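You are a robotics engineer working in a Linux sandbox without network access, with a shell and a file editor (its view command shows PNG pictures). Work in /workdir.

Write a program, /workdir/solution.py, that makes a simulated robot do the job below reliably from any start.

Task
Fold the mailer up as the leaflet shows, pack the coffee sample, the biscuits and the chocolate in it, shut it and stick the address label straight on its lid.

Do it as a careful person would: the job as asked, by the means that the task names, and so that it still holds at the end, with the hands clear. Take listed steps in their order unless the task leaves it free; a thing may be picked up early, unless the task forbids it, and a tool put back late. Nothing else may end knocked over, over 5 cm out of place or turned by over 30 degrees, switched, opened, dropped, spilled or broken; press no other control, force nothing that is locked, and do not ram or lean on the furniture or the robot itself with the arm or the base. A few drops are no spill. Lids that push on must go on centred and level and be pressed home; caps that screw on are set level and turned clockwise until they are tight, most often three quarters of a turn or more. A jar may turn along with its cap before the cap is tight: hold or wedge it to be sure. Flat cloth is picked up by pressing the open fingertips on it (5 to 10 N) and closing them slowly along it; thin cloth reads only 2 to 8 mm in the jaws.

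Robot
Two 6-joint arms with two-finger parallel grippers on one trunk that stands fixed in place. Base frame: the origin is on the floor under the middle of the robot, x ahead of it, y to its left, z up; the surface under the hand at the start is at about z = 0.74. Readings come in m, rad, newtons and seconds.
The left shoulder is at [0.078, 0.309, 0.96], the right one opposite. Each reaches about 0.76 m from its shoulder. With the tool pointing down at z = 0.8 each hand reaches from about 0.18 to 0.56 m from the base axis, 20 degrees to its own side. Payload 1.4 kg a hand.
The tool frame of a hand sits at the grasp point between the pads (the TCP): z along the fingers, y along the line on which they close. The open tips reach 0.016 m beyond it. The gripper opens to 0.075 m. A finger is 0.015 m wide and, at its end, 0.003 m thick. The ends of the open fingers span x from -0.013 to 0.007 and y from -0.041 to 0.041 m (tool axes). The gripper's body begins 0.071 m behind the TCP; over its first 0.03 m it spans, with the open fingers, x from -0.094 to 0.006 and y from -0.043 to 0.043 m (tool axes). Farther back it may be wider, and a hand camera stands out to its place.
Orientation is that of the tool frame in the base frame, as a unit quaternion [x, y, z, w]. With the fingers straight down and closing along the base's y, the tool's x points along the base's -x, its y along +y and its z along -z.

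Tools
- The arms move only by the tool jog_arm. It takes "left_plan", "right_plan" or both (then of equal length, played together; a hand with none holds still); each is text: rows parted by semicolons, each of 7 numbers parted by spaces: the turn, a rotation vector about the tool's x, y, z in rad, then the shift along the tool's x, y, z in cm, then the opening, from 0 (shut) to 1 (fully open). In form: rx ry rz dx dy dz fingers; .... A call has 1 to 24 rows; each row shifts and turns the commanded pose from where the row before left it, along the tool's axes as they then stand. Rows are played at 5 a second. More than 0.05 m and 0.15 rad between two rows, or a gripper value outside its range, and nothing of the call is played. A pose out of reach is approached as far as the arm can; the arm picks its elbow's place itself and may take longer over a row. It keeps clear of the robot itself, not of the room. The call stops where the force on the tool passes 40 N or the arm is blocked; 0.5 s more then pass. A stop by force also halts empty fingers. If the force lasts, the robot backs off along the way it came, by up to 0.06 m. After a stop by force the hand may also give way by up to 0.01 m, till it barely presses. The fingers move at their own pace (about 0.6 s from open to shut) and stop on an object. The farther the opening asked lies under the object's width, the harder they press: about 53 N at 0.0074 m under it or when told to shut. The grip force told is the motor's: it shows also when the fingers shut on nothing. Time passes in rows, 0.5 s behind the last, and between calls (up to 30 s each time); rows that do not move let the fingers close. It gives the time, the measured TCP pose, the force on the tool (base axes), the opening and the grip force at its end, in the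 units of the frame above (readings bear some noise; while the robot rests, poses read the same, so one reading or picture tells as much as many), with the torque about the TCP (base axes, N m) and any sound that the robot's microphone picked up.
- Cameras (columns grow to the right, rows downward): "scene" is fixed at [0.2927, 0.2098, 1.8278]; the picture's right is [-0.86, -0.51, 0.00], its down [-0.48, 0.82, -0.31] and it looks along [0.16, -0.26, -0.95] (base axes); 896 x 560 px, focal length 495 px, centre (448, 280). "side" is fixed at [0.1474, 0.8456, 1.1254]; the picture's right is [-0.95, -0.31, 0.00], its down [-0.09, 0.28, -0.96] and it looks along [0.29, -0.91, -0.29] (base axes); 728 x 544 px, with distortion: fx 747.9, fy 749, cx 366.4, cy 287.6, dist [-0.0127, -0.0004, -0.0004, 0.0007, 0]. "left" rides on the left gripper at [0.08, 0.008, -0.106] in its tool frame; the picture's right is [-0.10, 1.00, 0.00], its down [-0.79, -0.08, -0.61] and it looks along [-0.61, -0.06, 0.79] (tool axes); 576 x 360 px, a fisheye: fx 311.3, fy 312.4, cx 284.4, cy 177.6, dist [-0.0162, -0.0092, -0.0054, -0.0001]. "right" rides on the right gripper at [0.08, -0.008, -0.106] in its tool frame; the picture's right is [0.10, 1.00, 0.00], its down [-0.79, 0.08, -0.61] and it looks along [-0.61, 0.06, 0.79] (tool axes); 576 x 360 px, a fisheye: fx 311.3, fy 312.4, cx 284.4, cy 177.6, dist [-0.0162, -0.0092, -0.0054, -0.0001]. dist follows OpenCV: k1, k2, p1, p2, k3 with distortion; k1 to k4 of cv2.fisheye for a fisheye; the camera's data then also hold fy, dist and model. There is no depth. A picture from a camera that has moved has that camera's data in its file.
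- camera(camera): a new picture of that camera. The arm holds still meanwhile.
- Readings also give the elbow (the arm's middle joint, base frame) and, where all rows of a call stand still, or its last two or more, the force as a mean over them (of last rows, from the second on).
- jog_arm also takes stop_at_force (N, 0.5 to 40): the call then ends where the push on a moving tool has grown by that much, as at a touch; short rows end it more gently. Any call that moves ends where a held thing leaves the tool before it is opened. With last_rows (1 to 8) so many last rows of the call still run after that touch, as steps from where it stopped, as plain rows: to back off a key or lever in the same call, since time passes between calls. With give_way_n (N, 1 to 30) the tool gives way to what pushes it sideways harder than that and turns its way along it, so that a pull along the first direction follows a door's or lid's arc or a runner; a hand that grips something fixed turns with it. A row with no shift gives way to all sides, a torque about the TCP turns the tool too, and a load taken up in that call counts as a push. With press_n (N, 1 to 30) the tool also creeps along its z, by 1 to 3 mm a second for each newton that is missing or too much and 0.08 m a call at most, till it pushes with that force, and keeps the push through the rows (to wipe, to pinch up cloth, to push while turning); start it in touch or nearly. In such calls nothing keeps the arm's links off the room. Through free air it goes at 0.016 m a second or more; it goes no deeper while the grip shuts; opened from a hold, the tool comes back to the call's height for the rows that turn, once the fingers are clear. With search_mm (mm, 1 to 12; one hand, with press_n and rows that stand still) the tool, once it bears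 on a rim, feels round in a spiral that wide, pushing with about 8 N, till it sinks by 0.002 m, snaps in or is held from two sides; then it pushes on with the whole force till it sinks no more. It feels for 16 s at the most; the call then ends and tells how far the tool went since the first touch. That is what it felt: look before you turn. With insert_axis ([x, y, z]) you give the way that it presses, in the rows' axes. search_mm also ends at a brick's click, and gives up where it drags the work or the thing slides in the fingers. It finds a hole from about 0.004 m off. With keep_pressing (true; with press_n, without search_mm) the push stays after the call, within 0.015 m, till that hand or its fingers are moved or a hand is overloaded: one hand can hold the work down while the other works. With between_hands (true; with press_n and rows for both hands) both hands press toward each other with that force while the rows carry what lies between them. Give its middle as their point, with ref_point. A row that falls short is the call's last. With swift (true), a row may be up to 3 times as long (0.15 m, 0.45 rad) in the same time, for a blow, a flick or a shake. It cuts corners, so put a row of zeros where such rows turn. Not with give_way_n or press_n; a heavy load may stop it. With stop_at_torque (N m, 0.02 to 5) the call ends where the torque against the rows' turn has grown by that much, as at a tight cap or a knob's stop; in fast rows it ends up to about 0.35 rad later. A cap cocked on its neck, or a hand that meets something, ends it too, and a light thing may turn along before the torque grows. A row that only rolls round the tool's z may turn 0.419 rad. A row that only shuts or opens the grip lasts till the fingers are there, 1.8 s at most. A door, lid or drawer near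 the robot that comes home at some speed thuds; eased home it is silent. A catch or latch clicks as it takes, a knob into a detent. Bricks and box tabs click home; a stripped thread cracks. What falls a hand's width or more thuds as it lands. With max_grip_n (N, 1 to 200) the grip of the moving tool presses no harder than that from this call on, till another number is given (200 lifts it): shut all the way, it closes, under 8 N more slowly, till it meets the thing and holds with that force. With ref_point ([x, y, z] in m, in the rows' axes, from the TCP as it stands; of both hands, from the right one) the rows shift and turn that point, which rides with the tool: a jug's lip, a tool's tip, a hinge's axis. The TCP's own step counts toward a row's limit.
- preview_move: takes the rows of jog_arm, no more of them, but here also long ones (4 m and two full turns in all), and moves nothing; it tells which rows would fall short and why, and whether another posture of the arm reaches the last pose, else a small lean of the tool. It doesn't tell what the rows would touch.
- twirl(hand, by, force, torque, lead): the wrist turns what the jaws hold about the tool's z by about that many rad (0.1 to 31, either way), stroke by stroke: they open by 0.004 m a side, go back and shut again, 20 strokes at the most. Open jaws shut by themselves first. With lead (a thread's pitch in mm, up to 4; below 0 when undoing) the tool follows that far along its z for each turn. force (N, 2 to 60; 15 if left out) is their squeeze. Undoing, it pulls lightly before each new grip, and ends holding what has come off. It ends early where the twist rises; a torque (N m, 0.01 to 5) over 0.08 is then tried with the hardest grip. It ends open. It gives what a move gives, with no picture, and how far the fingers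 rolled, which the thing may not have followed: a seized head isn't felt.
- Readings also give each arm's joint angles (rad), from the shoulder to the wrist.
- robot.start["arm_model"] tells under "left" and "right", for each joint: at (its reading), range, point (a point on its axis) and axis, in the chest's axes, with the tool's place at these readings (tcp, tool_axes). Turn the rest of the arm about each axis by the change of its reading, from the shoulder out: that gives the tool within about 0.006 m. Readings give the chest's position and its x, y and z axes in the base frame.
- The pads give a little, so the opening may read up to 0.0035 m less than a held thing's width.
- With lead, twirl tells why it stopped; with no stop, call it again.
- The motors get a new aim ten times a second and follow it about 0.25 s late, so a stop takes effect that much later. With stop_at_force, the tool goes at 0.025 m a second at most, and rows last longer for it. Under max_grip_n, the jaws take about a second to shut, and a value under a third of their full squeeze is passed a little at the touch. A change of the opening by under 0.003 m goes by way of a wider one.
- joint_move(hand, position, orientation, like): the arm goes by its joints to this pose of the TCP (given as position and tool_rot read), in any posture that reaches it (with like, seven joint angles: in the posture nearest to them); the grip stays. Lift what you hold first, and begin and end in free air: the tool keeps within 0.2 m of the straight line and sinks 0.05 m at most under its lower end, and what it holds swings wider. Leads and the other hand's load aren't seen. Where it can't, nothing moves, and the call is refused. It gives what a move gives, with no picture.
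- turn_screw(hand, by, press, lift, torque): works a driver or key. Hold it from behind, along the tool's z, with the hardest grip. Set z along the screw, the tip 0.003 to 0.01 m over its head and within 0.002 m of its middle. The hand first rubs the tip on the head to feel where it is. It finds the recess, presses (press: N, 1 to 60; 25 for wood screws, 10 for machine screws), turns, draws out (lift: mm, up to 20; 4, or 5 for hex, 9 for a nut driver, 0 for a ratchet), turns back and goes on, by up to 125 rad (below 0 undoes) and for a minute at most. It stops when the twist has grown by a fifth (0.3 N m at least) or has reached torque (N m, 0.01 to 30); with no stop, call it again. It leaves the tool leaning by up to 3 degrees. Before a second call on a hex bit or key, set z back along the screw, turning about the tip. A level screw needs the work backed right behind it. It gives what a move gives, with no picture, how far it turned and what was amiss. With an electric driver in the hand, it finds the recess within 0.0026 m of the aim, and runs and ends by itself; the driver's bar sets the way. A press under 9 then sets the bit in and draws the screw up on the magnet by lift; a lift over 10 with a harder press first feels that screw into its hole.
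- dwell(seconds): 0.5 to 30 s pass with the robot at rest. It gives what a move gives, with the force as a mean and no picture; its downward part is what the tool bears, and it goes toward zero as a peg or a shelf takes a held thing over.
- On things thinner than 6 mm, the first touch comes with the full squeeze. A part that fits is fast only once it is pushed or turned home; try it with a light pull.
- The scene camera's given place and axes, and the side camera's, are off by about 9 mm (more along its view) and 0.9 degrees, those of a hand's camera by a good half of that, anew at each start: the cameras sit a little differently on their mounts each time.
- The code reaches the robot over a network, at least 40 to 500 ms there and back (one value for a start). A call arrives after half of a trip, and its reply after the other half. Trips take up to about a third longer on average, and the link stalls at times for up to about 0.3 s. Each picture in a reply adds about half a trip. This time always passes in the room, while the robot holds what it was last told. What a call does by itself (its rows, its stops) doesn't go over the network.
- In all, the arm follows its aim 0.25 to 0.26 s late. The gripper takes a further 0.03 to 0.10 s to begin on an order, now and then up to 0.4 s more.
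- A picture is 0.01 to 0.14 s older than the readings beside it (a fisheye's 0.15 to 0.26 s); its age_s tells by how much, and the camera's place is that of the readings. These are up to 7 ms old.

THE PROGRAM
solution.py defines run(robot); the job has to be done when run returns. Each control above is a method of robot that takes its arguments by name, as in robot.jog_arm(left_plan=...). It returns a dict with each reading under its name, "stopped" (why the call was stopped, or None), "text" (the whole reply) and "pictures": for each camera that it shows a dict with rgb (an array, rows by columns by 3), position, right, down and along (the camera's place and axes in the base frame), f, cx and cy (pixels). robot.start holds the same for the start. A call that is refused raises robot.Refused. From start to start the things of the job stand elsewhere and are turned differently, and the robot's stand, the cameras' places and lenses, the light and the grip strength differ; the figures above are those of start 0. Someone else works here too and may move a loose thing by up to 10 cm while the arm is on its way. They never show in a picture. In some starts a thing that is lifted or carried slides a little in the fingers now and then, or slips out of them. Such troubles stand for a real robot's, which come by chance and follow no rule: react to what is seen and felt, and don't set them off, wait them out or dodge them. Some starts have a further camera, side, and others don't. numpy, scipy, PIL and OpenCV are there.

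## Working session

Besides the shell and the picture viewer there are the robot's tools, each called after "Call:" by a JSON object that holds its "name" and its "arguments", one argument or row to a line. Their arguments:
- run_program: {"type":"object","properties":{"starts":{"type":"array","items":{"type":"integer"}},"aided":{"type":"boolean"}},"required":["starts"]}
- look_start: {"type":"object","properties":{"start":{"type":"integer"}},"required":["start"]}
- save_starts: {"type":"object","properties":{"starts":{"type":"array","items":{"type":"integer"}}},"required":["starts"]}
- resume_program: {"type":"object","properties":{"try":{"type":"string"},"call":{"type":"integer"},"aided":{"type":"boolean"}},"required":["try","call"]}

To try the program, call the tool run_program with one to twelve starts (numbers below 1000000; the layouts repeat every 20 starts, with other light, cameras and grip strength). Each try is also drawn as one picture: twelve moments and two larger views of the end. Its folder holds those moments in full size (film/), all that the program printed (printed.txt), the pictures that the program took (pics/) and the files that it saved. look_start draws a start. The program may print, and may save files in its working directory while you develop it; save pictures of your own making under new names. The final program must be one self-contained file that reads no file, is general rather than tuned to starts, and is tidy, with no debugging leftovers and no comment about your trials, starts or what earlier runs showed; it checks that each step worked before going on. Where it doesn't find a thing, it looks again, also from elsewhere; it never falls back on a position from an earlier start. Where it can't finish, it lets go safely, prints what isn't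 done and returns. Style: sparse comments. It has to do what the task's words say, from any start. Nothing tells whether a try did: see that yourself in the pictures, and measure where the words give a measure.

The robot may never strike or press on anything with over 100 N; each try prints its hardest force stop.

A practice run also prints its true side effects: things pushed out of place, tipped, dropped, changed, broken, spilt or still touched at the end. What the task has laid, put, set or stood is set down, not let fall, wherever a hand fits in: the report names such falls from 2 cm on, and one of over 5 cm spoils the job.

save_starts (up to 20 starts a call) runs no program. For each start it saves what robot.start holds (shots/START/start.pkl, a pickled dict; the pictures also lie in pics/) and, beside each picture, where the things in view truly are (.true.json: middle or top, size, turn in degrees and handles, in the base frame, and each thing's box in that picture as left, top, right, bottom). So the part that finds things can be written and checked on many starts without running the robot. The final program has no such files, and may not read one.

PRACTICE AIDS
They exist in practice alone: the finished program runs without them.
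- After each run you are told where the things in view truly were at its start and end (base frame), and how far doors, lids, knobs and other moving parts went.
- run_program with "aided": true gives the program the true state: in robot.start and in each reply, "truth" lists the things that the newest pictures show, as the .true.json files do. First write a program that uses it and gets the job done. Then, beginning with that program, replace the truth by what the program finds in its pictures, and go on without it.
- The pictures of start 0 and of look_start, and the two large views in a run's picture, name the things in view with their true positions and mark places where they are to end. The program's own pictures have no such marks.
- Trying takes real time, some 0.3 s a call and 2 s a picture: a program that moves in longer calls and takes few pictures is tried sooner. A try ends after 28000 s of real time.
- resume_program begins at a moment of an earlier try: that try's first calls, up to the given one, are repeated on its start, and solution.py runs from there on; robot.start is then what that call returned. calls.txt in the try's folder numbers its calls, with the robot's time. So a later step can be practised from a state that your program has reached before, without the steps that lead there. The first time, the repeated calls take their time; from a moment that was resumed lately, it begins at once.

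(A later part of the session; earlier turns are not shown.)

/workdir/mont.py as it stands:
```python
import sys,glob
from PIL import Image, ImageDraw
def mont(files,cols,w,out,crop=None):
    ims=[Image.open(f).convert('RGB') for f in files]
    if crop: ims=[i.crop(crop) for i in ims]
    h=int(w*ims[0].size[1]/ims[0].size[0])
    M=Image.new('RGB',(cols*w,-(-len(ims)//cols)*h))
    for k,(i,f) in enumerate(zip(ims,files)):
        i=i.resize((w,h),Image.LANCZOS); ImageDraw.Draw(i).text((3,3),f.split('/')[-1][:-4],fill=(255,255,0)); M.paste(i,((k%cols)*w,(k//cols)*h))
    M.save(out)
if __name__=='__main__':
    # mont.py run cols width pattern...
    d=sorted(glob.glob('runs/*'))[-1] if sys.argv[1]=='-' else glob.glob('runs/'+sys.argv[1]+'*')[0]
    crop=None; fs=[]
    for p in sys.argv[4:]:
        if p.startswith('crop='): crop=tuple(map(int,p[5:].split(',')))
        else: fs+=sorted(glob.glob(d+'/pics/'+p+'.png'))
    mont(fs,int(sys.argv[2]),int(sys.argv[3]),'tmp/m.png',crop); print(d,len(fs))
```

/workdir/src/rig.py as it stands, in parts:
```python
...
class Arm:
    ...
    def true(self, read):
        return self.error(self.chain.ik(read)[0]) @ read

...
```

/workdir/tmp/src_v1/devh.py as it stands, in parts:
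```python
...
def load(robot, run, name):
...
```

```bash
cd /workdir; cat src/label.py; cat src/track.py
```

```text
class Job(Closing):
    def lid_top(self):
        """The frame in the middle of the shut lid, on its face."""
        return self.frame @ fold(self.angles)[NAMES.index("lid")] @ pose((0.187, 0, -HALF), rot((0, 1, 0), 180))

    def label_touch(self, frame, held, rise, angle, back=0.0, width=0.0, without=("lid", "feeder")):
        """The pinch on the label's near end, with the label bent up from its far edge by an angle."""
        turn, shift = held
        length = LABEL[0] - 0.016
        at = vec(LABEL[0] / 2 - back, 0, rise) + length * vec(-np.cos(np.radians(angle)), 0, np.sin(np.radians(angle)))
        return self.touch_at(frame, at + shift, turn, width=width, without=without)

    def stick_label(self, place, hand):
        def fetch():
            if self.rig.robot:
                self.seek(self.see_label, "the label", self.label)
            hands = sorted(HANDS, key=lambda hand: -SIDES[hand] * self.label[1, 3])
            ways = ((hand, lean, skew, web) for hand in hands for skew in (0, -12, 12, -24, 24) for lean in (52, 60, 45) for web in (90, -90))
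            self.peel_label(*self.choose(lambda job, *way: (job.peel_label(*way), job.lay_label()), ways))

        def transfer():
            if self.pinched is None:
                fetch()
            self.lay_label()

        if self.pinched is None:
            self.square_up(place, hand)
        self.until(lambda: self.labelled, transfer, "the label is not on the lid", ["shut"], tries=5)
        self.perform(Job.smooth_label, zip(HANDS))
        self.observe("shut")

    def laying(self, held, slope):
        stages = (slope, 0.05), (slope, 0.012), (slope, 0.003), (15, 0), (8, 0)
        path = [self.label_touch(self.lid_top(), held, rise, angle) for angle, rise in stages]
        return [path + [replace(path[-1], at=path[-1].at - back * path[-1].turn[:, 2], width=0.008) for back in (0, 0.05)]]

    def peel_label(self, hand, lean, skew, web):
        rig, arm, held = self.rig, self.rig.arms[hand], (tool(skew + web, lean, skew), 0 * UP)

        def taking():
            path = [self.label_touch(self.label, held, 0, 0, back, 0.022, ("feeder",) * (back == 0)) for back in (0.04, 0)]
            return [path + [self.label_touch(self.label, held, rise, angle) for angle, rise in ((12, 0), (25, 0), (40, 0.002), (45, 0.03))]]

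        def look():
            before = self.label
            if rig.robot and not any(self.see_label(rig.look(eye), centre=before[:2, 3], span=(0.13, 0.13)) for eye in (arm, None)):
                raise Failed("the label is not to be seen")
            return distance(before, self.label)

        self.plan(arm, self.laying(held, 90 - lean))
        steps = self.approach(arm, taking, look, limit=0.01)
        rig.move({arm: steps[0]}, speed=0.05, settle=True)
        st(arm, self.label, "label")
        rig.set_width(arm, 0)
        self.pinched = arm, held, 90 - lean
        rig.move({arm: steps[1:]}, speed=0.03)

    def lay_label(self):
        """Lines the label up over the lid by sight and lays it on, far end first; the other hand pins it for the release."""
        rig, (arm, held, slope) = self.rig, self.pinched
        other = rig.other(arm)

        def pinning():
            for lean, toward in ((20, 60), (30, 75), (40, 75)):
                turn = tool(-other.side * toward, lean)
                yield [self.touch_at(self.lid_top(), (0.026, 0, z), turn, give=(10, 15, 25), without=("lid",) * (z < 0.01)) for z in (0.065, 0.005)]

        start = self.plan(arm, self.laying(held, slope))[0]
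        label = np.array([(*held[0].T @ rot((0, 1, 0), slope) @ vec(x, y, 0) + TIP, 0.008) for x in (0.03, 0.065) for y in (-0.025, 0.025)])
        with arm.carrying(label):
            self.park(other)
            self.go(arm, start, ahead=None)
        self.observe()
        steps = self.plan(arm, self.laying(self.line_up(arm, held, slope), slope), limit=0.012)
        above, down = self.plan(other, pinning(), steps, limit=0.012)
        with arm.carrying(label):
            self.go(other, above, ahead=None)
        rig.move({arm: steps[1:5]}, speed=0.02, settle=True)
        self.labelled = True
        try:
            self.press(other, down, self.lid_top()[2, 3], 5)
        finally:
            rig.move({arm: steps[5:]}, speed=0.025)
        self.let_go(other)

    def line_up(self, arm, held, slope):
        """Holds the label just over its place and corrects the hand by what is seen from above."""
        top = self.lid_top()
        aim = top @ pose((LABEL[0] / 2, 0, 0.012), rot((0, 1, 0), slope)) @ pose((-LABEL[0] / 2, 0, 0))
        for _ in range(3):
            self.rig.move({arm: self.plan(arm, self.laying(held, slope), limit=0.012)[1]}, speed=0.04, settle=True)
            if self.rig.robot is None:
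                break
            view = self.rig.look()
            seen = self.see_held_label(view, aim)
            if seen is None and self.see_label(view):
                self.pinched = None
                raise Failed("the label stayed on its feeder")
            if seen is None or distance(seen, aim) < 0.003:
                break
            better = inv(top) @ aim @ inv(seen) @ arm.goal
            nominal = apply(inv(top), self.label_touch(top, (held[0], 0 * UP), 0.012, slope).at)
            held = better[:3, :3], apply(better, TIP) - nominal
        return held

    def see_held_label(self, view, aim):
        """The label's frame while it hangs in the fingers over the lid; its tilts are taken as planned."""
        top = self.lid_top()
        tilt = pose(0 * UP, (inv(top) @ aim)[:3, :3])
        frame = find_solid(view, view.evidence("pale"), LABEL, aim[2, 3], aim[:2, 3], (0.03, 0.03), heading(top[:3, 0]) + np.arange(-24, 25, 4),
                           (0.01, 0.01, 0, 0.03, 0.07, 0.15), tilt)
        if frame is not None:
            seen = inv(top) @ frame @ tilt
            far, turn = apply(seen, (LABEL[0] / 2, 0, 0)), heading(seen[:3, 1]) - 90
            note("   held label far", (far - (LABEL[0] / 2, 0, 0.012)) * 1e3, "turn", turn, "true", Link.truth.get("address label"), Link.truth.get("mailer", {}).get("yaw"))
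            return top @ pose((*far[:2], 0.012), rz(turn * (abs(turn) > 1.5))) @ tilt @ pose((-LABEL[0] / 2, 0, 0))

    def check_label(self):
        view, top = self.rig.look(), self.lid_top()
        frame = find_solid(view, view.evidence("pale"), LABEL, top[2, 3], top[:2, 3], (0.04, 0.05), heading(top[:3, 0]) + np.arange(-30, 31, 5))
        note("   label on lid", None if frame is None else ((inv(top) @ frame)[:2, 3] * 1e3, heading((inv(top) @ frame)[:3, 0])))
        if frame is None or abs(heading((inv(top) @ frame)[:3, 0])) > 5:
            print("The label could not be seen to lie straight on the lid.")

    def smooth_label(self, hand):
        """Strokes the label down all over while the other hand holds the mailer."""
        arm = self.rig.arms[hand]
        other, s = self.rig.other(arm), arm.side

        def strokes(lean):
            path = [(0.035, 0, 0.03, 0)]
            for k, u in enumerate(np.linspace(0.035, -0.035, 6)):
                v = 0.031 * (-1) ** k
                path += [(u, 0, 0.004, 0)] * (k == 0) + [(u, 0, 0, 4)] * (k == 0) + [(u, v, 0, 4), (u, -v, 0, 4)]
            path.append((*path[-1][:2], 0.03, 0))
            turn = rot((1, 0, 0), -s * 15) @ tool(0, lean)
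            return [self.touch_at(self.lid_top(), at, turn, push=-force * UP, without=("lid",)) for *at, force in path]

        def holding(u, lean):
            turn = tool(s * 75, lean)
            return [self.touch_at(self.lid_top(), (u, -s * 0.068, z), turn, give=(10, 15, 25), without=("lid",) * (z < 0.01)) for z in (0.03, 0.005)]

        steps = self.plan(arm, map(strokes, (5, 12, 20)), [])
        above, down = self.plan(other, (holding(u, lean) for lean in (30, 40) for u in (0, 0.02, -0.02)), steps)
        self.go(arm, steps[0], ahead=steps)
        self.go(other, above, ahead=None)
        self.press(other, down, self.lid_top()[2, 3], 12)
        self.rig.move({arm: steps[1:]}, speed=0.04)
        self.clear()

    def attempt(self, task, options):
        """Performs a stage of the job; after a failure once more, from a fresh look at everything."""
        try:
            self.survey([self.rig.look()])
            self.perform(task, options())
        except Failed as e:
            note("STAGE FAILED", e)
            self.clear()
            self.observe(*self.loose_parts())
            self.survey(self.views)
            self.perform(task, options())

    def fold_up(self):
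        self.attempt(Job.fold_back_ear, lambda: ((hand, side) for hand, side in (HANDS[:1] * 2, HANDS[1:] * 2, HANDS[::-1], HANDS)))
        self.attempt(Job.fold_back, lambda: zip(self.places(0.345, -0.03, 0)))
        self.attempt(Job.fold_front, lambda: itertools.product(self.places(0.375, -0.035, 0), HANDS[::-1]))
        while len(self.locked) < 2:
            self.attempt(Job.fold_side, lambda: ((T, side) for T in self.places(0.365 + 0.025 * len(self.locked), -0.035, 0, 60) for side in HANDS if side not in self.locked))

    def fill(self):
        self.attempt(Job.pack, lambda: zip(self.places(0.345, -0.035, 0)))
        self.return_board()

    def shut_and_label(self):
        self.attempt(Job.close, lambda: zip(self.places(0.36, -0.04, 0)))
        self.attempt(Job.stick_label, lambda: itertools.product(self.places(0.375, -0.035, 0), HANDS))
        self.attempt(Job.square_up, lambda: itertools.product([self.frame], HANDS))
        self.inspect_lid()
        if not self.shut:
            raise Failed("the lid has come open")
        if self.rig.robot:
            self.check_label()

    def left_to_do(self):
        todo = ["fold the mailer up"] * (len(self.locked) < 2) + [f"pack the {name}" for name in PACKS if name not in self.stowed]
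        todo += ["put the board back"] * bool(np.linalg.norm(self.board_shift) > 0.04)
        return todo + ["shut the lid"] * (not self.shut) + ["stick the label on"] * (not self.labelled)


def run(robot):
    rig = Rig(robot)
    try:
        job = Job(rig, calibrate(rig))
    except Failed as e:
        print(f"Nothing is done: {e}.")
        return
    try:
        job.survey([rig.look(eye) for eye in (None, *rig.arms.values())])
        job.fold_up()
        job.fill()
        job.shut_and_label()
    except Failed as e:
        print(f"Stopped, since {e}.")
        try:
            job.clear()
        except Failed:
            print("The hands could not be taken clear.")
    if job.left_to_do():
        print(f"Not done: {', '.join(job.left_to_do())}.")


def find_mailer(view, angles, near, span, turn):
    """The mailer's frame by a search for its outline, or None."""
    faces = [apply(T, np.c_[pts, 0 * pts[:, 0]]) for T, (_, _, _, pts) in zip(fold(angles), PANELS.values())]
    yaws = heading(near[:3, 0]) + np.arange(-turn, turn + 1, 3)
    frame, score = view.match(view.evidence("card"), faces, TABLE + HALF, near[:2, 3], vec(*span), yaws, 0.005)
    return frame if score > 0.2 else None


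def card_edges(view, T, placed, reach):
    """The rim points that a camera at T sees as edges, where the picture shows them, and how clearly."""
    M, P = placed[RIM_PANEL, :3, :3], rim_points(placed)
    along, out = np.einsum("nij,nj->ni", M, np.cross(UP, RIM_OUT)), np.einsum("nij,nj->ni", M, RIM_OUT)
    px, ahead, outside, above = view.project(P + 0.001 * np.array([0 * P, along, out, M[:, :, 2]]), T)
    n = (ahead - px)[:, ::-1] * (1, -1) / (np.linalg.norm(ahead - px, axis=1, keepdims=True) + 1e-9)
    n *= np.sign(dot(outside - px, n) + 1e-12)[:, None]
    local = RIM + HALF * np.sign(dot(above - px, n))[:, None] * UP
    px = view.project(rim_points(placed, RIM_PANEL, local), T)
    k = np.flatnonzero((px > 3).all(1) & (px < vec(*view.light.shape[::-1]) - 4).all(1) & (apply(inv(T), P)[:, 2] > 0.01))
    if len(k):
        k = k[np.isfinite(sample(view.light, px[k]))]
    if not len(k):
        return k, local[k], n[k], px[k], np.zeros(0), np.zeros(0)
    beyond = px[k] + vec(1.5, 4, min(reach, 12))[:, None, None] * n[k]
    depth, first = (a.reshape(3, -1) for a in cast(placed, T[:3, 3], view.rays(beyond.reshape(-1, 2)) @ T[:3, :3].T))
    free = (first < 0).all(0)
    behind = depth - np.linalg.norm(P[k] - T[:3, 3], axis=1)
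    inner = (first[0] == first[1]) & (first[0] >= 0) & (behind[:2] > 0.008).all(0) & (dot(M[k, :, 2], placed[first[0], :3, 2]) ** 2 < 0.8)
    target, strength = find_steps(view.brown, px[k], n[k], reach)
    shade, contrast = find_steps(view.light, px[k], n[k], reach, signed=False)
    target, strength = np.where(free[:, None], target, shade), np.where(free, strength / 0.08, contrast / 0.12)
    use = (free | inner) & np.isfinite(strength)
    k = k[use]
    return k, local[k], n[k], target[use], strength[use], dot(target[use] - px[k], n[k])


def fit_card(views, state, x, sigma, reaches):
    """Fits x, where state(x) gives the cameras' poses in the mailer's frame and the crease angles."""
    def match(x, reach):
        cams, angles = state(x)
        found = [card_edges(view, T, fold(angles), reach) for view, T in zip(views, cams)]

        def misses(x):
            cams, angles = state(x)
            placed, r = fold(angles), []
            for view, T, (k, local, n, target, strength, _) in zip(views, cams, found):
                r.append(dot(view.project(rim_points(placed, RIM_PANEL[k], local), T) - target, n)[strength > 1])
            return np.concatenate(r)

        return misses, sum(len(f[0]) for f in found)

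    return fit_edges(match, x, sigma, reaches)


def agreement(views, frame, angles):
    """Grows with each predicted edge point that the pictures show, and falls with each that they do not."""
    total, placed = 0, fold(angles)
    for view in views:
        reach = 5 if view.hand else 2
        _, _, _, _, strength, miss = card_edges(view, inv(frame) @ view.T, placed, reach)
        total += (np.clip(strength - 0.3, 0, 1) * (1 - 0.5 * (miss / reach) ** 2) - 0.55).sum()
    return total


def card_above(view, frame):
    """The share of card in what a picture shows just above the outline of the shut mailer."""
    masks = []
    for height in (0.083, 0.11):
        ends = apply(frame, corners((0.135, 0.2, height)) + vec(0.003, 0, height / 2))
        masks.append(cv2.fillConvexPoly(np.zeros(view.light.shape, np.uint8), cv2.convexHull(view.project(ends).round().astype(np.int32)), 1))
    band = view.evidence("card")[(masks[1] > masks[0]) & np.isfinite(view.light)]
    note("   card above", float(np.mean(band > 0.5)), len(band))
    return np.mean(band > 0.5) if len(band) > 200 else 1.0


def shapes(part, angles):
    """The states that a part of the mailer may be found in."""
    if part in SIDES:
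        rolls = [(0, 0, 0), (15, 0, 0), (30, 10, 0), (42, 30, 2), (50, 44, 2), (60, 44, 2), (50, 44, 30), (51, 45, 62), (66, 45, 72)]
        return [dict(zip(side_parts(part), roll)) for roll in rolls + [ROLLED] * int(angles[f"{part} inner"] > 55)]
    if part == "shut":
        return [shut_at(back) for back in (83, 86, 89)]
    return [{part: a} for a in range(-56 * ("front ear" in part), 49 if part == "floor" else 113, 8)]


def track(views, frame, angles, parts, habit):
    """The mailer's frame and crease angles after the given parts may have moved; corrects the views' poses too."""
    def refine(frame, angles, names, reaches):
        hands = [view for view in views if view.hand]

        def state(x):
            T = frame @ pose((*x[:2], 0), rz(x[2]))
            cams = {view: view.T @ twist(x[3 + 6 * k:]) for k, view in enumerate(hands)}
            bent = {**angles, **dict(zip(names, x[3 + 6 * len(hands):]))}
            return [inv(T) @ cams.get(view, view.T) for view in views], bent, T

        sigma = [0.006, 0.006, 2] + ([0.0015] * 3 + [0.007] * 3) * len(hands) + [8] * len(names)
        x = np.r_[np.zeros(3 + 6 * len(hands)), [angles[name] for name in names]]
        x, _, agree, seen = fit_card(views, lambda x: state(x)[:2], x, sigma, reaches)
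        return *state(x)[::-1], agree, seen

    found = find_mailer(views[0], angles, frame, (0.13, 0.13), 39)
    tries = [refine(start, angles, [], (12, 7, 4)) for start in (frame, found) if start is frame or start is not None and distance(start, frame) > 0.008]
    frame, _, cams, _, _ = max(tries, key=lambda t: t[3])
    told = [view.T for view in views]
    for view, T in zip(views, cams):
        view.T = frame @ T
    for part in parts:
        angles = {**angles, **max([{}] + shapes(part, angles), key=lambda s: agreement(views, frame, {**angles, **s}) - habit * bool(s))}
    for view, T in zip(views, told):
        view.T = T
    frame, angles, cams, agree, seen = refine(frame, angles, [name for part in parts for name in shapes(part, angles)[0]], (8, 5, 3))
    for view, T in zip(views, cams):
        view.T = frame @ T
    return frame, angles, agree, seen
```

```bash
cd /workdir; sed -n '/^def find_solid/,$p' src/see.py; cat src/lid.py
```

```text
def find_solid(view, image, size, z, centre, span, yaws, sigma=(0.01, 0.01, 0, 0, 0, 0.15), within=np.eye(4)):
    """The frame of a cuboid with its middle at the height z, or None."""
    kernel = spread(view, (*centre, z), 0.004)
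    filled = cv2.morphologyEx(np.nan_to_num(image), cv2.MORPH_CLOSE, kernel)
    frame, score = view.match(filled, [apply(within, corners(size))], z, centre, vec(*span), yaws, 0.004, rim=2)
    if score < 0.35:
        return None
    frame, share = fit_solid(view, image, frame, size, np.maximum(len(kernel) * vec(1, 0.7, 0.4, 0.25), 2).round(), sigma, within)
    note("     solid", float(score), share) if VERBOSE or within[0, 0] < 1 else None
    return frame if share + score > 1.1 else None


def find_pack(view, name, bottom, centre=(0.5, 0.0), span=(0.33, 0.62)):
    colour, z = view.evidence(name), bottom + PACKS[name][2] / 2
    near = cv2.dilate((colour > 0.5).astype(np.uint8), spread(view, (*centre, z), 0.03))
    filled = np.zeros_like(near)
    for contour in cv2.findContours((colour > 0.5).astype(np.uint8), cv2.RETR_EXTERNAL, cv2.CHAIN_APPROX_SIMPLE)[0]:
        cv2.fillConvexPoly(filled, cv2.convexHull(contour), 1)
    within = cv2.erode(filled, np.ones((5, 5) if view.hand else (3, 3), np.uint8))
    patch = np.where(within, *((1, -1) if view.hand else (view.evidence("pale"), view.evidence("label"))))
    image = np.where(near, np.maximum(colour, patch), colour)
    return find_solid(view, image, PACKS[name], z, centre, span, range(0, 180, 6), (0.01, 0.01, 0.002 * bool(view.hand), 0, 0, 0.15))


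def find_label(view, centre=(0.5, 0.0), span=(0.22, 0.68)):
    """The label on its dark feeder, with its x from the free end to the far one."""
    z = TABLE + FEEDER[2]
    near = cv2.dilate((view.light < -0.7).astype(np.uint8), spread(view, (*centre, z), 0.035))
    frame = find_solid(view, np.where(near, view.evidence("label"), -1), LABEL, z, centre, span, range(-75, 76, 5))
    if frame is not None:
        around = [(0.055 + 0.02 * k, 0.01 * j, 0) for k in range(2) for j in range(-4, 5)]
        around += [(0.01 * k, s * 0.043, 0) for k in range(5) for s in (-1, 1)]
        if np.mean(sample(view.light, view.project(apply(frame, around))) < -0.6) > 0.6:
            return frame


def find_leaflet(view):
    """The frame of the leaning sheet, found by its print and then by its pale edge."""
    frame = pose((0.65, 0, TABLE))
    kernel = spread(view, frame[:3, 3], 0.03)
    light, tint = np.nan_to_num(view.light), np.nan_to_num(view.red + view.yellow)
    ground = cv2.morphologyEx(light, cv2.MORPH_CLOSE, kernel)
    pale = -cv2.morphologyEx(cv2.medianBlur(tint, 5), cv2.MORPH_OPEN, kernel)
    ink = (ground - light > 0.3) & (pale > 0.08) & (np.abs(view.red - 0.7 * view.yellow) < 0.2)
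    inked = cv2.morphologyEx(ink.astype(np.uint8), cv2.MORPH_CLOSE, kernel)
    image = (2.0 * inked - 1 + ramp(pale, 0.08, 0.14)) / 2
    for span in ((0.2, 0.45), (0.05, 0.05)):
        frame, score = view.match(image, [apply(LEANING, corners(LEAFLET))], TABLE, frame[:2, 3], vec(*span), range(-45, 46, 3), 0.005, rim=5)
    frame, share = fit_solid(view, 8 * pale, frame, LEAFLET, (16, 10, 6, 4), (0.03, 0.03, 0, 0, 0, 0.15), LEANING)
    note("     leaflet", float(score), share) if VERBOSE else None
    return frame if score + share > 0.6 else None


def find_clutter(view):
    """Outlines of large coloured things on the table."""
    lo, step = vec(0.2, -0.8), 0.005
    top = sample(np.abs(view.red - 0.7 * view.yellow), view.project(grid(lo, (0.85, 0.8), step, TABLE + 0.02)))
    mask = cv2.morphologyEx((top > 0.3).astype(np.uint8), cv2.MORPH_OPEN, np.ones((9, 9), np.uint8))
    ways = np.array([rz(a)[:2, 0] for a in range(0, 360, 45)])
    for contour in cv2.findContours(mask, cv2.RETR_EXTERNAL, cv2.CHAIN_APPROX_SIMPLE)[0]:
        if cv2.contourArea(contour) * step ** 2 > 0.009:
            reach = (ways @ (lo + step * contour[:, 0, ::-1]).T).max(1) + 0.005
            yield np.array([np.linalg.solve(ways[[k - 1, k]], reach[[k - 1, k]]) for k in range(8)])


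class Closing(Packing):
    def close(self, place):
        if self.angles["lid"] < 35:
            self.bring(place)
            for side in HANDS:
                name = f"{side} wing"
                self.until(lambda: self.angles[name] > 88, lambda: self.fold_wing(side), f"the {name} is not folded in", [name, "lid", "tuck"], tries=4)
            self.clear()
            self.until(lambda: self.angles["tuck"] > 38, lambda: self.perform(Closing.bend_tuck, zip(HANDS)), "the tuck flap is not bent", ["lid", "tuck"])
        self.until(self.is_shut, lambda: self.perform(Closing.shut_lid, zip(HANDS)), "the lid is not shut", ["lid", "tuck", "back"])

    def is_shut(self):
        if not self.shut and self.angles["lid"] > 35:
            self.inspect_lid()
        return self.shut

    def inspect_lid(self):
        """Looks from the side whether any card stands above the mailer's walls."""
        arm = self.rig.left
        poses = ([self.touch((-0.03, v, z), tool(-75, 20), width=OPEN, give=(10, 10, 20))] for z in (0.15, 0.19) for v in (0.2, 0.16))
        self.go(arm, self.plan(arm, poses, [])[0], settle=False)
        self.observe(hands=[arm.name])
        self.shut = self.rig.robot is None or card_above(self.views[1], self.frame) < 0.12
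        if self.shut:
            self.angles.update(shut_at(np.clip(self.angles["back"], 83, 90)))
        self.observe("lid", "tuck", hands=[arm.name])
        self.park(arm)

    def take_tuck(self, arm, bends=(None,)):
        """Pinches the tuck flap from above. Returns the steps that turn it about its crease and back, if that is asked."""
        def touches(aside, to):
            lid, now = self.angles["lid"], self.angles["tuck"]

            def at(angles, back=0, **options):
                return self.edge_touch(arm, "tuck", (270, arm.side * 10, 0), angles, aside, back, **options)

            path = [at({}, back, width=0.04) for back in (0.07, 0)]
            if to is None:
                return path
            for share in np.linspace(0, 1, 6):
                angles = {"lid": lid - (to - 87) * share, "tuck": now + share * (to - now)}
                path.append(at(angles, push=-5 * fold({**self.angles, **angles})[NAMES.index("lid"), :3, 0], without=("tuck",)))
            return path + [at({"lid": lid, "tuck": 0.5 * to}, back, without=("tuck",)) for back in (0.07, 0)]

        steps = self.approach(arm, lambda: (touches(aside, to) for to in bends for aside in (35, 45, 55)))
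        self.pinch(arm, steps)
        return steps[1:]

    def fold_wing(self, side):
        """While the other hand steadies the lid, one finger swings the wing round toward the second, behind the lid."""
        arm, name, s = self.rig.arms[side], f"{side} wing", SIDES[side]
        other = self.rig.other(arm)
        if not other.holding:
            self.let_go(arm)
            self.take_tuck(other)
            self.rig.move({other: Step(other.goal, -5 * UP)})
            self.observe("lid")

        def touches(lean):
            now = self.angles[name]
            turn = rot((0, -1, 0), self.angles["back"] + self.angles["lid"] - 90) @ tool(-s * 90, lean)

            def along(a, radius, off, width, force=0.0):
                at, face = (self.on(name, (186, s * (81.5 + radius), z - off), {name: a}) for z in (0, 1))
                return self.touch(at, turn, pad(turn, width, vec(-1, 0, 0)), width, push=force * unit(face - at),
                                  angles={name: a}, without=(name,) * bool(force))

            path = [along(now, radius, 22, 0.055) for radius in (80, 45)]
            for a, radius, off, width in ((10, 45, 5, 0.055), (35, 45, 4, 0.055), (60, 44, 3, 0.06), (85, 40, 2, 0.06), (100, 37, 2, 0.058),
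                                          (115, 34, 2, 0.05), (135, 31, 2, 0.04), (155, 24, 2, 0.022), (172, 17, 2, 0.008)):
                if a > now:
                    path.append(along(a, radius, off, width, 2.0 if a < 150 else 0.1))
            return path

        self.rig.move({arm: self.approach(arm, lambda: map(touches, (60, 54, 66, 48)))}, speed=0.05, spin=30)
        self.rig.set_width(arm, 0.005 if self.angles[name] < 45 else 0)
        st(arm, self.frame, "wing")
        self.rig.move({arm: [Step(pose(-0.008 * self.frame[:3, 0]) @ arm.goal, width=0.04, speed=0.02)]})
        self.rig.move({arm: arm.goal @ pose((0, 0, -0.06))}, speed=0.08)
        self.angles[name] = 96.0

    def bend_tuck(self, hand):
        arm = self.rig.arms[hand]
        steps = self.take_tuck(arm, (103, 96, 90))
        self.rig.move({arm: steps[:-2]}, speed=0.06, spin=30)
        self.rig.wait(2)
        self.rig.move({arm: steps[-1]}, speed=0.06, spin=30)
        self.angles["tuck"] = 1.05 * self.planned[-1].angles["tuck"]
        self.let_go(arm)

    def shut_lid(self, hand):
        """One finger draws the lid down by its tuck flap and steers that in; the other then presses it home."""
        arm, back = self.rig.arms[hand], self.angles["back"]
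        other, upright = self.rig.other(arm), 90 - back

        def touches(aside):
            def on(name, u, off, lid, tuck, lean, width, force):
                angles = {"lid": upright + lid, "tuck": tuck}
                at, face = (self.on(name, (u, 0, z - off), angles) for z in (0, 1))
                turn = rot((0, -1, 0), lean) @ tool(-arm.side * 90, np.interp(lid, (0, 58), (aside, aside / 3)))
                tip = pad(turn, width, vec(-1 if name == "tuck" else 1, 0, 0)) + vec(0.005, 0, 0)
                return self.touch(at, turn, tip, width, push=force * unit(face - at), angles=angles, without=("tuck", "lid") * bool(force))

            start, now = self.angles["lid"] - upright, self.angles["tuck"]
            path = [on("tuck", 287, off, start, now, 0, 0.058, 0) for off in (30, 10)]
            # The lid gives way as the flap bends, but must leave the flap's edge above the front wall.
            for onward, most, tuck, off, lean, force in ((17, 68, now + 6, 4, 0, 0.3), (32, 68, now + 14, 3, 0, 0.7), (47, 62, 79, 2, 2, 1.4),
                                                         (53, 54, 100, 2, 2, 2.4), (59, 53, 114, 2, 4, 3)):
                path.append(on("tuck", 287, off, min(start + onward, most), tuck, lean, 0.058, force))
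            path += [on("tuck", 286, 2, 61, 114, 12, 0.058, 3), on("tuck", 284, 2, 69, 110, 19, 0.058, 3)]
            for lid, lean, width, force in ((74, 14, 0.058, 3), (77, 9, 0.063, 3), (81, 3, 0.069, 3), (86, -5, OPEN, 4), (92, -8, OPEN, 8)):
                path.append(on("lid", 124 + 850 * width, 1.5, lid, 90, lean, width, force))
            return path + [on("lid", 186, 85, 90, 90, 0, OPEN, 0)]

        steps = self.approach(arm, lambda: map(touches, (30, 40, 48)))
        self.angles.update(self.planned[4].angles)
        stages = (13, 25, back, 0), (-2, 12, back, 0), (-2, 4, back, 0)
        stop = self.plan(other, (self.wall_touches(other, "back", stages, aside, lean) for lean in (20, 12) for aside in (40, 48, 30)), steps[3:])
        self.rig.move({arm: steps[:4]}, speed=0.05, spin=30)
        self.go(other, stop[0], ahead=None)
        self.rig.move({other: stop[1:]}, speed=0.03)
        probe(self, "held", "lid", "tuck", eyes=(None,))
        self.rig.move({arm: steps[4:6]}, speed=0.04)
        self.rig.wait(1)
        probe(self, "bent", "lid", "tuck", "front", eyes=(None,))
        self.rig.move({arm: steps[6:8]}, speed=0.04)
        self.rig.wait(1)
        probe(self, "in", "lid", "tuck", eyes=(None,))
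        self.rig.move({arm: steps[8:-1]}, speed=0.03, spin=15)
        probe(self, "home", "lid", "tuck", eyes=(None,))
        self.rig.wait(2)
        self.rig.move({other: stop[0]})
        self.rig.move({arm: steps[-1]})
        self.angles.update(lid=upright + 92, tuck=80)
        self.clear()

    def square_up(self, place, hand):
        """Squeezes the front and back walls upright against the lid, and takes the mailer to a place between them."""
        front = self.rig.arms[hand]
        back = self.rig.other(front)

        def squeeze(arm, name, frame, others):
            now = min(self.angles[name], 87)
            stages = (27, 25, now, 0), (2, 12, now, 0), (2, 4, now, 0), (2, 2, 91, 4), (2, 2, 93, 8)
            choices = (self.wall_touches(arm, name, stages, aside, lean, frame=frame) for lean in (20, 12, 30) for aside in (40, 30, 48, 20))
            return self.plan(arm, choices, others)

        paths = {back: [], front: []}
        for frame, order in ((self.frame, 1), (place, -1)):
            behind = squeeze(back, "back", frame, [])
            paths[back] += behind[::order]
            paths[front] += squeeze(front, "front", frame, behind)[::order]
        self.go(back, paths[back][0], ahead=paths[back][1:])
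        self.go(front, paths[front][0], ahead=None)
        for first, last, speed in ((1, 3, 0.04), (3, 5, 0.01), (5, 6, 0.025)):
            self.rig.move({arm: steps[first:last] for arm, steps in paths.items()}, speed=speed)
        self.frame = place
        self.rig.wait(2)
        self.rig.move({arm: steps[6:] for arm, steps in paths.items()}, speed=0.03)
        self.angles.update(shut_at(89.5), front=91)
        self.clear()
        self.observe("shut")
```

```bash
cd /workdir; cat lg.sh; ./lg.sh 084_start25 "chose stick_label" 230 | head -60; tail -5 runs/084_start25*/printed.txt; ls runs/084_start25*/pics | tail -40 | tr '\n' ' '
```

```text
#!/bin/bash
# lg.sh run [from-pattern] [width] : compact logs of all starts of a run
for d in /workdir/runs/$1*; do echo == $(basename $d); sed -n "/${2:-calibration}/,\$p" $d/dbg.txt | grep -v "chose take_side\|chose room\|gripped" | sed -E 's/ \{.(prev|came).*//; s/\(the readings.*//; s/; the commanded pose.*//; s/ [LR]bear=(9[0-9]|100)\/(89|90)//g; s/ [LR]top=80\/8[0-9]//g; s/  */ /g; s/\[ /[/g; s/ \]/]/g; s/ $//' | grep -vE "see.*\) err \[-?[0-2]\.[0-9]? -?[0-2]\.[0-9]?\] -?[01]\.[0-9] [0-9/]*$" | cut -c1-${3:-170}; done
== 084_start25
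[1223] chose stick_label 0 (0.354 -0.039 -1) left lack 0.8
[1252] see (0.352 -0.039 -3) err [1.4 -1.6] -0.8 717/759 back=92 lid=87 tuck=87 front=92
[1253] chose <lambda> 4 right 45 0 90 lack 0.8
[1290] label r tip [-26.4 0.8 -2.7] miss [0.1 0.8 -2.7] w 22.1 f [-4. 0. 3.]
[1291] STOPPED stopped in row 1 (right hand): the force on the tool passed its limit at 68 N
[1291] MISHAP the label is not on the lid a move ended early: stopped in row 1 (right hand): the force on the tool passed its limit at 68 N
[1296] see (0.352 -0.039 -3) err [1.3 -1.6] -0.7 729/774 back=92 lid=86 tuck=88 front=92
[1297] chose <lambda> 25 right 52 24 -90 lack 5.0
[1316] label r tip [-47.4 3.9 -3.7] miss [-20.8 4.1 -3.7] w 21.5 f [-10. -4. 1.]
[1344] MISHAP the label is not on the lid the label stayed on its feeder
[1349] see (0.352 -0.039 -3) err [1.5 -1.4] -0.8 650/686 back=91 lid=86 tuck=86 front=92
[1350] chose <lambda> 25 right 52 24 -90 lack 5.0
[1370] label r tip [-41. 7.5 -9.4] miss [-14.4 7.7 -9.4] w 22.5 f [-7. -0. -5.]
[1424] see (0.352 -0.039 -3) err [1.3 -1.] -1.0 363/383 back=91/89 lid=87/93 tuck=88/86 front=92/91
[1424] chose smooth_label 0 left lack 0.8
[1464] see (0.351 -0.040 -3) err [0.9 -0.7] -0.6 728/756 back=92 lid=85 tuck=89 front=91
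[1464] CHECKPOINT stick_label_left t=1668 real=3831 pics=245
[1465] chose square_up 0 (0.351 -0.040 -3) left lack 0.0
[1498] see (0.349 -0.041 -4) err [0.9 -1.1] -0.3 722/767 back=92 lid=85 tuck=88 front=92
[1502] card above 0.00 3051
[1504] see (0.349 -0.040 -4) err [0.6 -0.6] -0.2 672/698 back=90/89 lid=84/93 tuck=92/87 front=92/91
[1507] label on lid None
[1507] END real=3895 pics=254
The label could not be seen to lie straight on the lid.
866_left.json 866_left.png 867_right.json 867_right.png 868_scene.json 868_scene.png 869_scene.json 869_scene.png 870_scene.json 870_scene.png 880_left.json 880_left.png 913_scene.json 913_scene.png 914_left.json 914_left.png 932_scene.json 932_scene.png 933_left.json 933_left.png 934_right.json 934_right.png 935_scene.json 935_scene.png 938_scene.json 938_scene.png 939_scene.json 939_scene.png 940_left.json 940_left.png 941_right.json 941_right.png 942_scene.json 942_scene.png 943_scene.json 943_scene.png 954_left.json 954_left.png 977_left.json 977_left.png 
```

```bash
cd /workdir; ls runs/084_start25*/pics | grep png | awk -F_ '$1>1230' | sort -n | tr '\n' ' '; sed -n '1283,1296p' runs/084_start25*/calls.txt | cut -c1-330; grep -h "label r tip\|label l tip" runs/08[24]_start*/dbg.txt | cut -c1-150; python3 -c "
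import json,glob
for f in glob.glob('shots/5/pics/*scene*.true.json')+glob.glob('shots/5/*.true.json'):
    d=json.load(open(f)); print(f, [ (k,v) for k,v in (d.items() if isinstance(d,dict) else enumerate(d)) if 'label' in str(k)+str(v)][:3]); break"
```

```text
1248_scene.png 1249_left.png 1250_right.png 1253_scene.png 1254_left.png 1255_scene.png 1256_left.png 1259_scene.png 1286_scene.png 1287_left.png 1288_right.png 1289_scene.png 1297_right.png 1308_right.png 1330_scene.png 1331_left.png 1332_right.png 1333_scene.png 1344_right.png 1345_scene.png 1368_scene.png 1369_left.png 1370_right.png 1380_scene.png 1383_scene.png 1384_left.png 1385_right.png 1386_scene.png 1397_right.png 1398_scene.png 1421_scene.png 1422_left.png 1423_right.png 1432_scene.png 1458_scene.png 1459_left.png 1460_right.png 1498_scene.png 1499_left.png 1500_right.png 1501_scene.png 1532_scene.png 1533_left.png 1534_right.png 1537_scene.png 1538_left.png 1539_scene.png 1540_left.png 1543_scene.png 1283 1482.2 s jog_arm
1284 1483.0 s jog_arm
1285 1483.0 s preview_move
1286 1483.8 s jog_arm
1287 1483.8 s preview_move
1288 1484.6 s jog_arm
1289 1484.7 s preview_move
1290 1485.4 s jog_arm
1291 1486.3 s jog_arm
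1292 1486.7 s preview_move
1293 1491.3 s jog_arm
1294 1491.4 s camera
1295 1491.6 s camera
1296 1491.8 s camera
[1230]    label r tip [-26.7  -0.5  -0.1] miss [-0.2 -0.5 -0.1] w 22.2 f [-4.  0. -1.]
[1316]    label r tip [-27.    0.4   1.3] miss [-0.5  0.4  1.3] w 21.7 f [ 0. -1.  2.]
[1298]    label r tip [-27.5   0.5  -1.1] miss [-1.   0.5 -1.1] w 21.9 f [ 2.  1. -1.]
[1428]    label r tip [-25.9   0.1   0.8] miss [0.6 0.1 0.8] w 22.3 f [-5.  1.  2.]
[1290]    label r tip [-26.4   0.8  -2.7] miss [ 0.1  0.8 -2.7] w 22.1 f [-4.  0.  3.]
[1316]    label r tip [-47.4   3.9  -3.7] miss [-20.8   4.1  -3.7] w 21.5 f [-10.  -4.   1.]
[1370]    label r tip [-41.    7.5  -9.4] miss [-14.4   7.7  -9.4] w 22.5 f [-7. -0. -5.]
[1196]    label r tip [-27.    0.5  -0.2] miss [-0.5  0.5 -0.2] w 22.2 f [ 1. -1.  2.]
[1213]    label r tip [-26.3  -0.2  -0.2] miss [ 0.2 -0.2 -0.2] w 21.7 f [-2. -0. -1.]
[1255]    label r tip [-27.4   0.4   0.2] miss [-0.9  0.4  0.2] w 22.0 f [-3. -1.  2.]
shots/5/pics/000_scene.true.json [('things', [{'name': 'mailer', 'centre': [0.358, -0.097, 0.741], 'size': [0.186, 0.118, 0.003], 'yaw': -55.0, 'tilt': 0, 'foot_top_z': [0.74, 0.743], 'box': [427, 259, 513, 343]}, {'name': 'coffee sample', 'centre': [0.616, 0.315, 0.756], 'size': [0.1, 0.056, 0.017], 'yaw': 92.0, 'tilt': 0, 'foot_top_z': [0.748, 0.765], 'box': [297, 441, 334, 496]}, {'name': 'mailer inside', 'top': [0.361, -0.095, 0.743], 'size': [0.142, 0.091], 'yaw': -55.0}, {'name': 'biscuits', 'centre': [0.521, 0.322, 0.756], 'size': [0.09, 0.052, 0.016], 'yaw': 83.0, 'tilt': 0, 'foot_top_z': [0.748, 0.764], 'box': [341, 453, 380, 506]}, {'name': 'chocolate', 'centre': [0.429, 0.318, 0.756], 'size': [0.085, 0.045, 0.016], 'yaw': 91.0, 'tilt': 0, 'foot_top_z': [0.748, 0.764], 'box': [391, 461, 420,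 509]}, {'name': 'address label', 'centre': [0.428, -0.431, 0.815], 'size': [0.06, 0.085, 0.0], 'yaw': -99.0, 'tilt': 0, 'foot_top_z': [0.814, 0.816], 'box': [439, 120, 484, 155]}, {'name': 'mailer front wall', 'centre': [0.281, -0.151, 0.741], 'moves': 'turns', 'axis': [-0.58, 0.81, 0.0], 'pivot': [0.31, -0.131, 0.741], 'now': 0.0, 'shut_open': [90.0, 0.0], 'box': [484, 247, 540, 318]}, {'name': 'green t-shirt', 'centre': [0.453, 0.533, 0.784], 'corners': [[0.305, 0.598, 0.747], [0.352, 0.448, 0.742], [0.528, 0.47, 0.801], [0.524, 0.623, 0.743]], 'top_z': 0.884, 'box': [343, 538, 433, 560]}, {'name': 'mailer left front ear', 'centre': [0.214, -0.056, 0.741], 'handles': [[0.206, -0.037, 0.741]], 'moves': 'turns', 'axis': [0.81, 0.58, 0.0], 'pivot': [0.228, -0.079, 0.741], 'now': -0.0, 'shut_open': [90.0, 0.0], 'box': [513, 304, 545, 339]}, {'name': 'mailer right front ear', 'centre': [0.349, -0.246, 0.741], 'handles': [[0.364, -0.26, 0.741]], 'moves': 'turns', 'axis': [-0.81, -0.58, 0.0], 'pivot': [0.332, -0.225, 0.741], 'now': -0.0, 'shut_open': [90.0, 0.0]}, {'name': 'mailer left outer wall', 'centre': [0.283, 0.008, 0.741], 'moves': 'turns', 'axis': [0.81, 0.58, 0.0], 'pivot': [0.304, -0.021, 0.741], 'now': -0.0, 'shut_open': [90.0, 0.0], 'box': [465, 319, 529, 373]}, {'name': 'mailer right outer wall', 'centre': [0.433, -0.202, 0.741], 'moves': 'turns', 'axis': [-0.81, -0.58, 0.0], 'pivot': [0.412, -0.173, 0.741], 'now': -0.0, 'shut_open': [90.0, 0.0], 'box': [413, 238, 444, 269]}, {'name': 'mailer back wall', 'centre': [0.435, -0.042, 0.741], 'moves': 'turns', 'axis': [0.58, -0.81, 0.0], 'pivot': [0.406, -0.063, 0.741], 'now': -0.0, 'shut_open': [90.0, 0.0], 'box': [399, 270, 464, 357]}, {'name': 'mailer left wall top', 'centre': [0.261, 0.04, 0.741], 'moves': 'turns',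 'axis': [0.81, 0.58, 0.0], 'pivot': [0.263, 0.037, 0.741], 'now': 0.0, 'shut_open': [90.0, 0.0], 'box': [481, 349, 528, 375]}, {'name': 'mailer right wall top', 'centre': [0.455, -0.234, 0.741], 'moves': 'turns', 'axis': [-0.81, -0.58, 0.0], 'pivot': [0.453, -0.231, 0.741], 'now': 0.0, 'shut_open': [90.0, 0.0]}, {'name': 'mailer left back ear', 'centre': [0.366, 0.052, 0.741], 'handles': [[0.351, 0.066, 0.741]], 'moves': 'turns', 'axis': [0.81, 0.58, 0.0], 'pivot': [0.383, 0.032, 0.741], 'now': 0.0, 'shut_open': [90.0, 0.0], 'box': [436, 343, 474, 375]}])]
```

```bash
cd /workdir; python3 mont.py 084_start25 3 600 1308_right 1330_scene 1332_right 1344_right 1370_right 1397_right; grep -n "1291\|1290" runs/084_start25*/dbg.txt | cut -c1-700
```

```text
runs/084_start25 6
135:[1290]    label r tip [-26.4   0.8  -2.7] miss [ 0.1  0.8 -2.7] w 22.1 f [-4.  0.  3.]
136:[1291] STOPPED stopped in row 1 (right hand): the force on the tool passed its limit at 68 N (the readings are from after the stop); the commanded pose is now the measured one
137:[1291] MISHAP the label is not on the lid a move ended early: stopped in row 1 (right hand): the force on the tool passed its limit at 68 N (the readings are from after the stop); the commanded pose is now the measured one
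```

View /workdir/tmp/m.png

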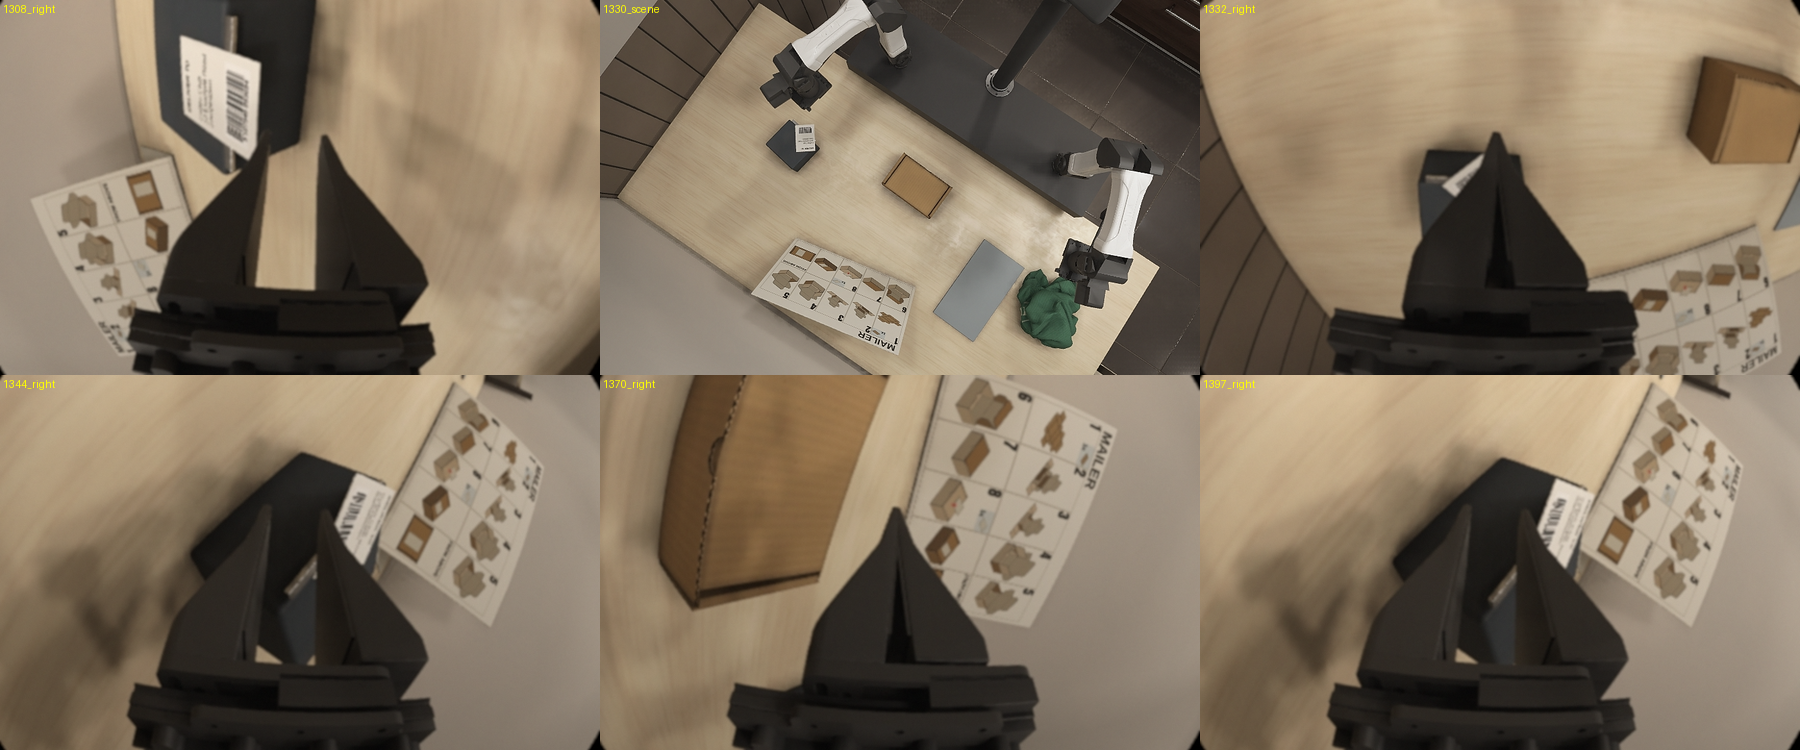

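```bash
cd /workdir; cp -r src tmp/src_v5; grep -n "max_grip_n\|set_width\|\.grip(" src/*.py | grep -v "^src/x\|bot0"; sed -n '/def match/,/^def /p' src/see.py | head -40; grep -n "FEEDER\|^LABEL\|^BOARD\|^PACKS" src/model.py src/core.py src/see.py | head
```

```text
src/fold.py:363:            rig.set_width(arm, 0, max_grip_n=squeeze)
src/fold.py:369:            rig.set_width(arm, 0.015, max_grip_n=200)
src/fold.py:372:        rig.set_width(arm, 0.03 if locked else 0.07, max_grip_n=200)
src/job.py:260:        self.rig.grip(arm, least, most)
src/job.py:266:                self.rig.set_width(arm, min(arm.holding.width, 0.035), max_grip_n=200)
src/job.py:277:                    self.rig.set_width(arm, min(arm.width + 0.02, OPEN), max_grip_n=200)
src/label.py:56:        rig.set_width(arm, 0)
src/lid.py:78:        self.rig.set_width(arm, 0.005 if self.angles[name] < 45 else 0)
src/pack.py:140:        rig.grip(arm, size[1] - 0.005, size[1] + 0.002)
src/pack.py:161:        rig.set_width(arm, down.width)
src/rig.py:225:    def set_width(self, arm, width, **options):
src/rig.py:234:        self.set_width(arm, 0)
    def match(self, image, faces, z, centre, span, yaws, step, rim=4):
        """The place and score of the best match of a shape, given as convex sets of points about the height z."""
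        size = int(max(np.linalg.norm(face, axis=1).max() for face in faces) * 1.6 / step) + rim
        lo, hi = vec(*centre) - span - size * step, vec(*centre) + span + size * step
        top = np.nan_to_num(sample(image.astype(np.float32), self.project(grid(lo, hi, step, z))))
        eye, best = self.T[:3, 3] - vec(*centre, z), (None, -np.inf)
        for yaw in yaws:
            mask = np.zeros((2 * size + 1,) * 2, np.uint8)
            for face in faces:
                p = face @ rz(yaw).T
                flat = eye[:2] + (p - eye)[:, :2] * eye[2] / np.maximum(eye[2] - p[:, 2:], 0.01)
                cv2.fillConvexPoly(mask, cv2.convexHull(np.round(flat[:, ::-1] / step + size).astype(np.int32)), 1)
            template = (2.0 * mask - cv2.dilate(mask, np.ones((2 * rim + 1,) * 2, np.uint8))).astype(np.float32)
            score = cv2.matchTemplate(top, template, cv2.TM_CCORR) / np.abs(template).sum()
            i, j = np.unravel_index(score.argmax(), score.shape)
            if score[i, j] > best[1]:
                best = pose((*(lo + step * vec(i + size, j + size)), z), rz(yaw)), score[i, j]
        return best


def find_steps(image, px, n, reach, signed=True, cap=0.3):
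    def match(x, reach):
        T, ends = placed(x), apply(within, corners(size))
        local = apply(inv(view.T) @ T, ends)
        flat = local @ Rot.align_vectors([UP], [local.mean(0)])[0].as_matrix().T
        ends = ends[cv2.convexHull((1000 * flat[:, :2] / flat[:, 2:]).astype(np.float32), returnPoints=False)[:, 0]]
        lines = [np.linspace(a, b, int(np.linalg.norm(b - a) / 0.003))[1:-1] for a, b in zip(ends, np.roll(ends, -1, 0))]
        points = np.concatenate([line[:-1] for line in lines])
        px = view.project(apply(T, points))
        t = view.project(apply(T, np.concatenate([line[1:] for line in lines]))) - px
        n = np.c_[t[:, 1], -t[:, 0]] / np.linalg.norm(t, axis=1, keepdims=True)
        target, strength = find_steps(image.astype(np.float32), px, n, reach, cap=1.2)
        good = np.nan_to_num(strength) > 0.35
        return lambda x: dot(view.project(apply(placed(x), points)) - target, n)[good], np.isfinite(strength).sum()

    x, _, agree, seen = fit_edges(match, np.zeros(len(free)), np.array(sigma)[free], reaches)
    return placed(x), agree / max(seen, 40)


def spread(view, point, length):
src/model.py:7:LABEL, FEEDER, BOARD = (0.085, 0.06, 0.0), (0.118, 0.12, 0.075), (0.29, 0.16, 0.008)
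src/model.py:10:PACKS = {"coffee sample": (0.1, 0.056, 0.017), "biscuits": (0.09, 0.052, 0.016), "chocolate": (0.085, 0.045, 0.016)}
src/see.py:185:    z = TABLE + FEEDER[2]
```

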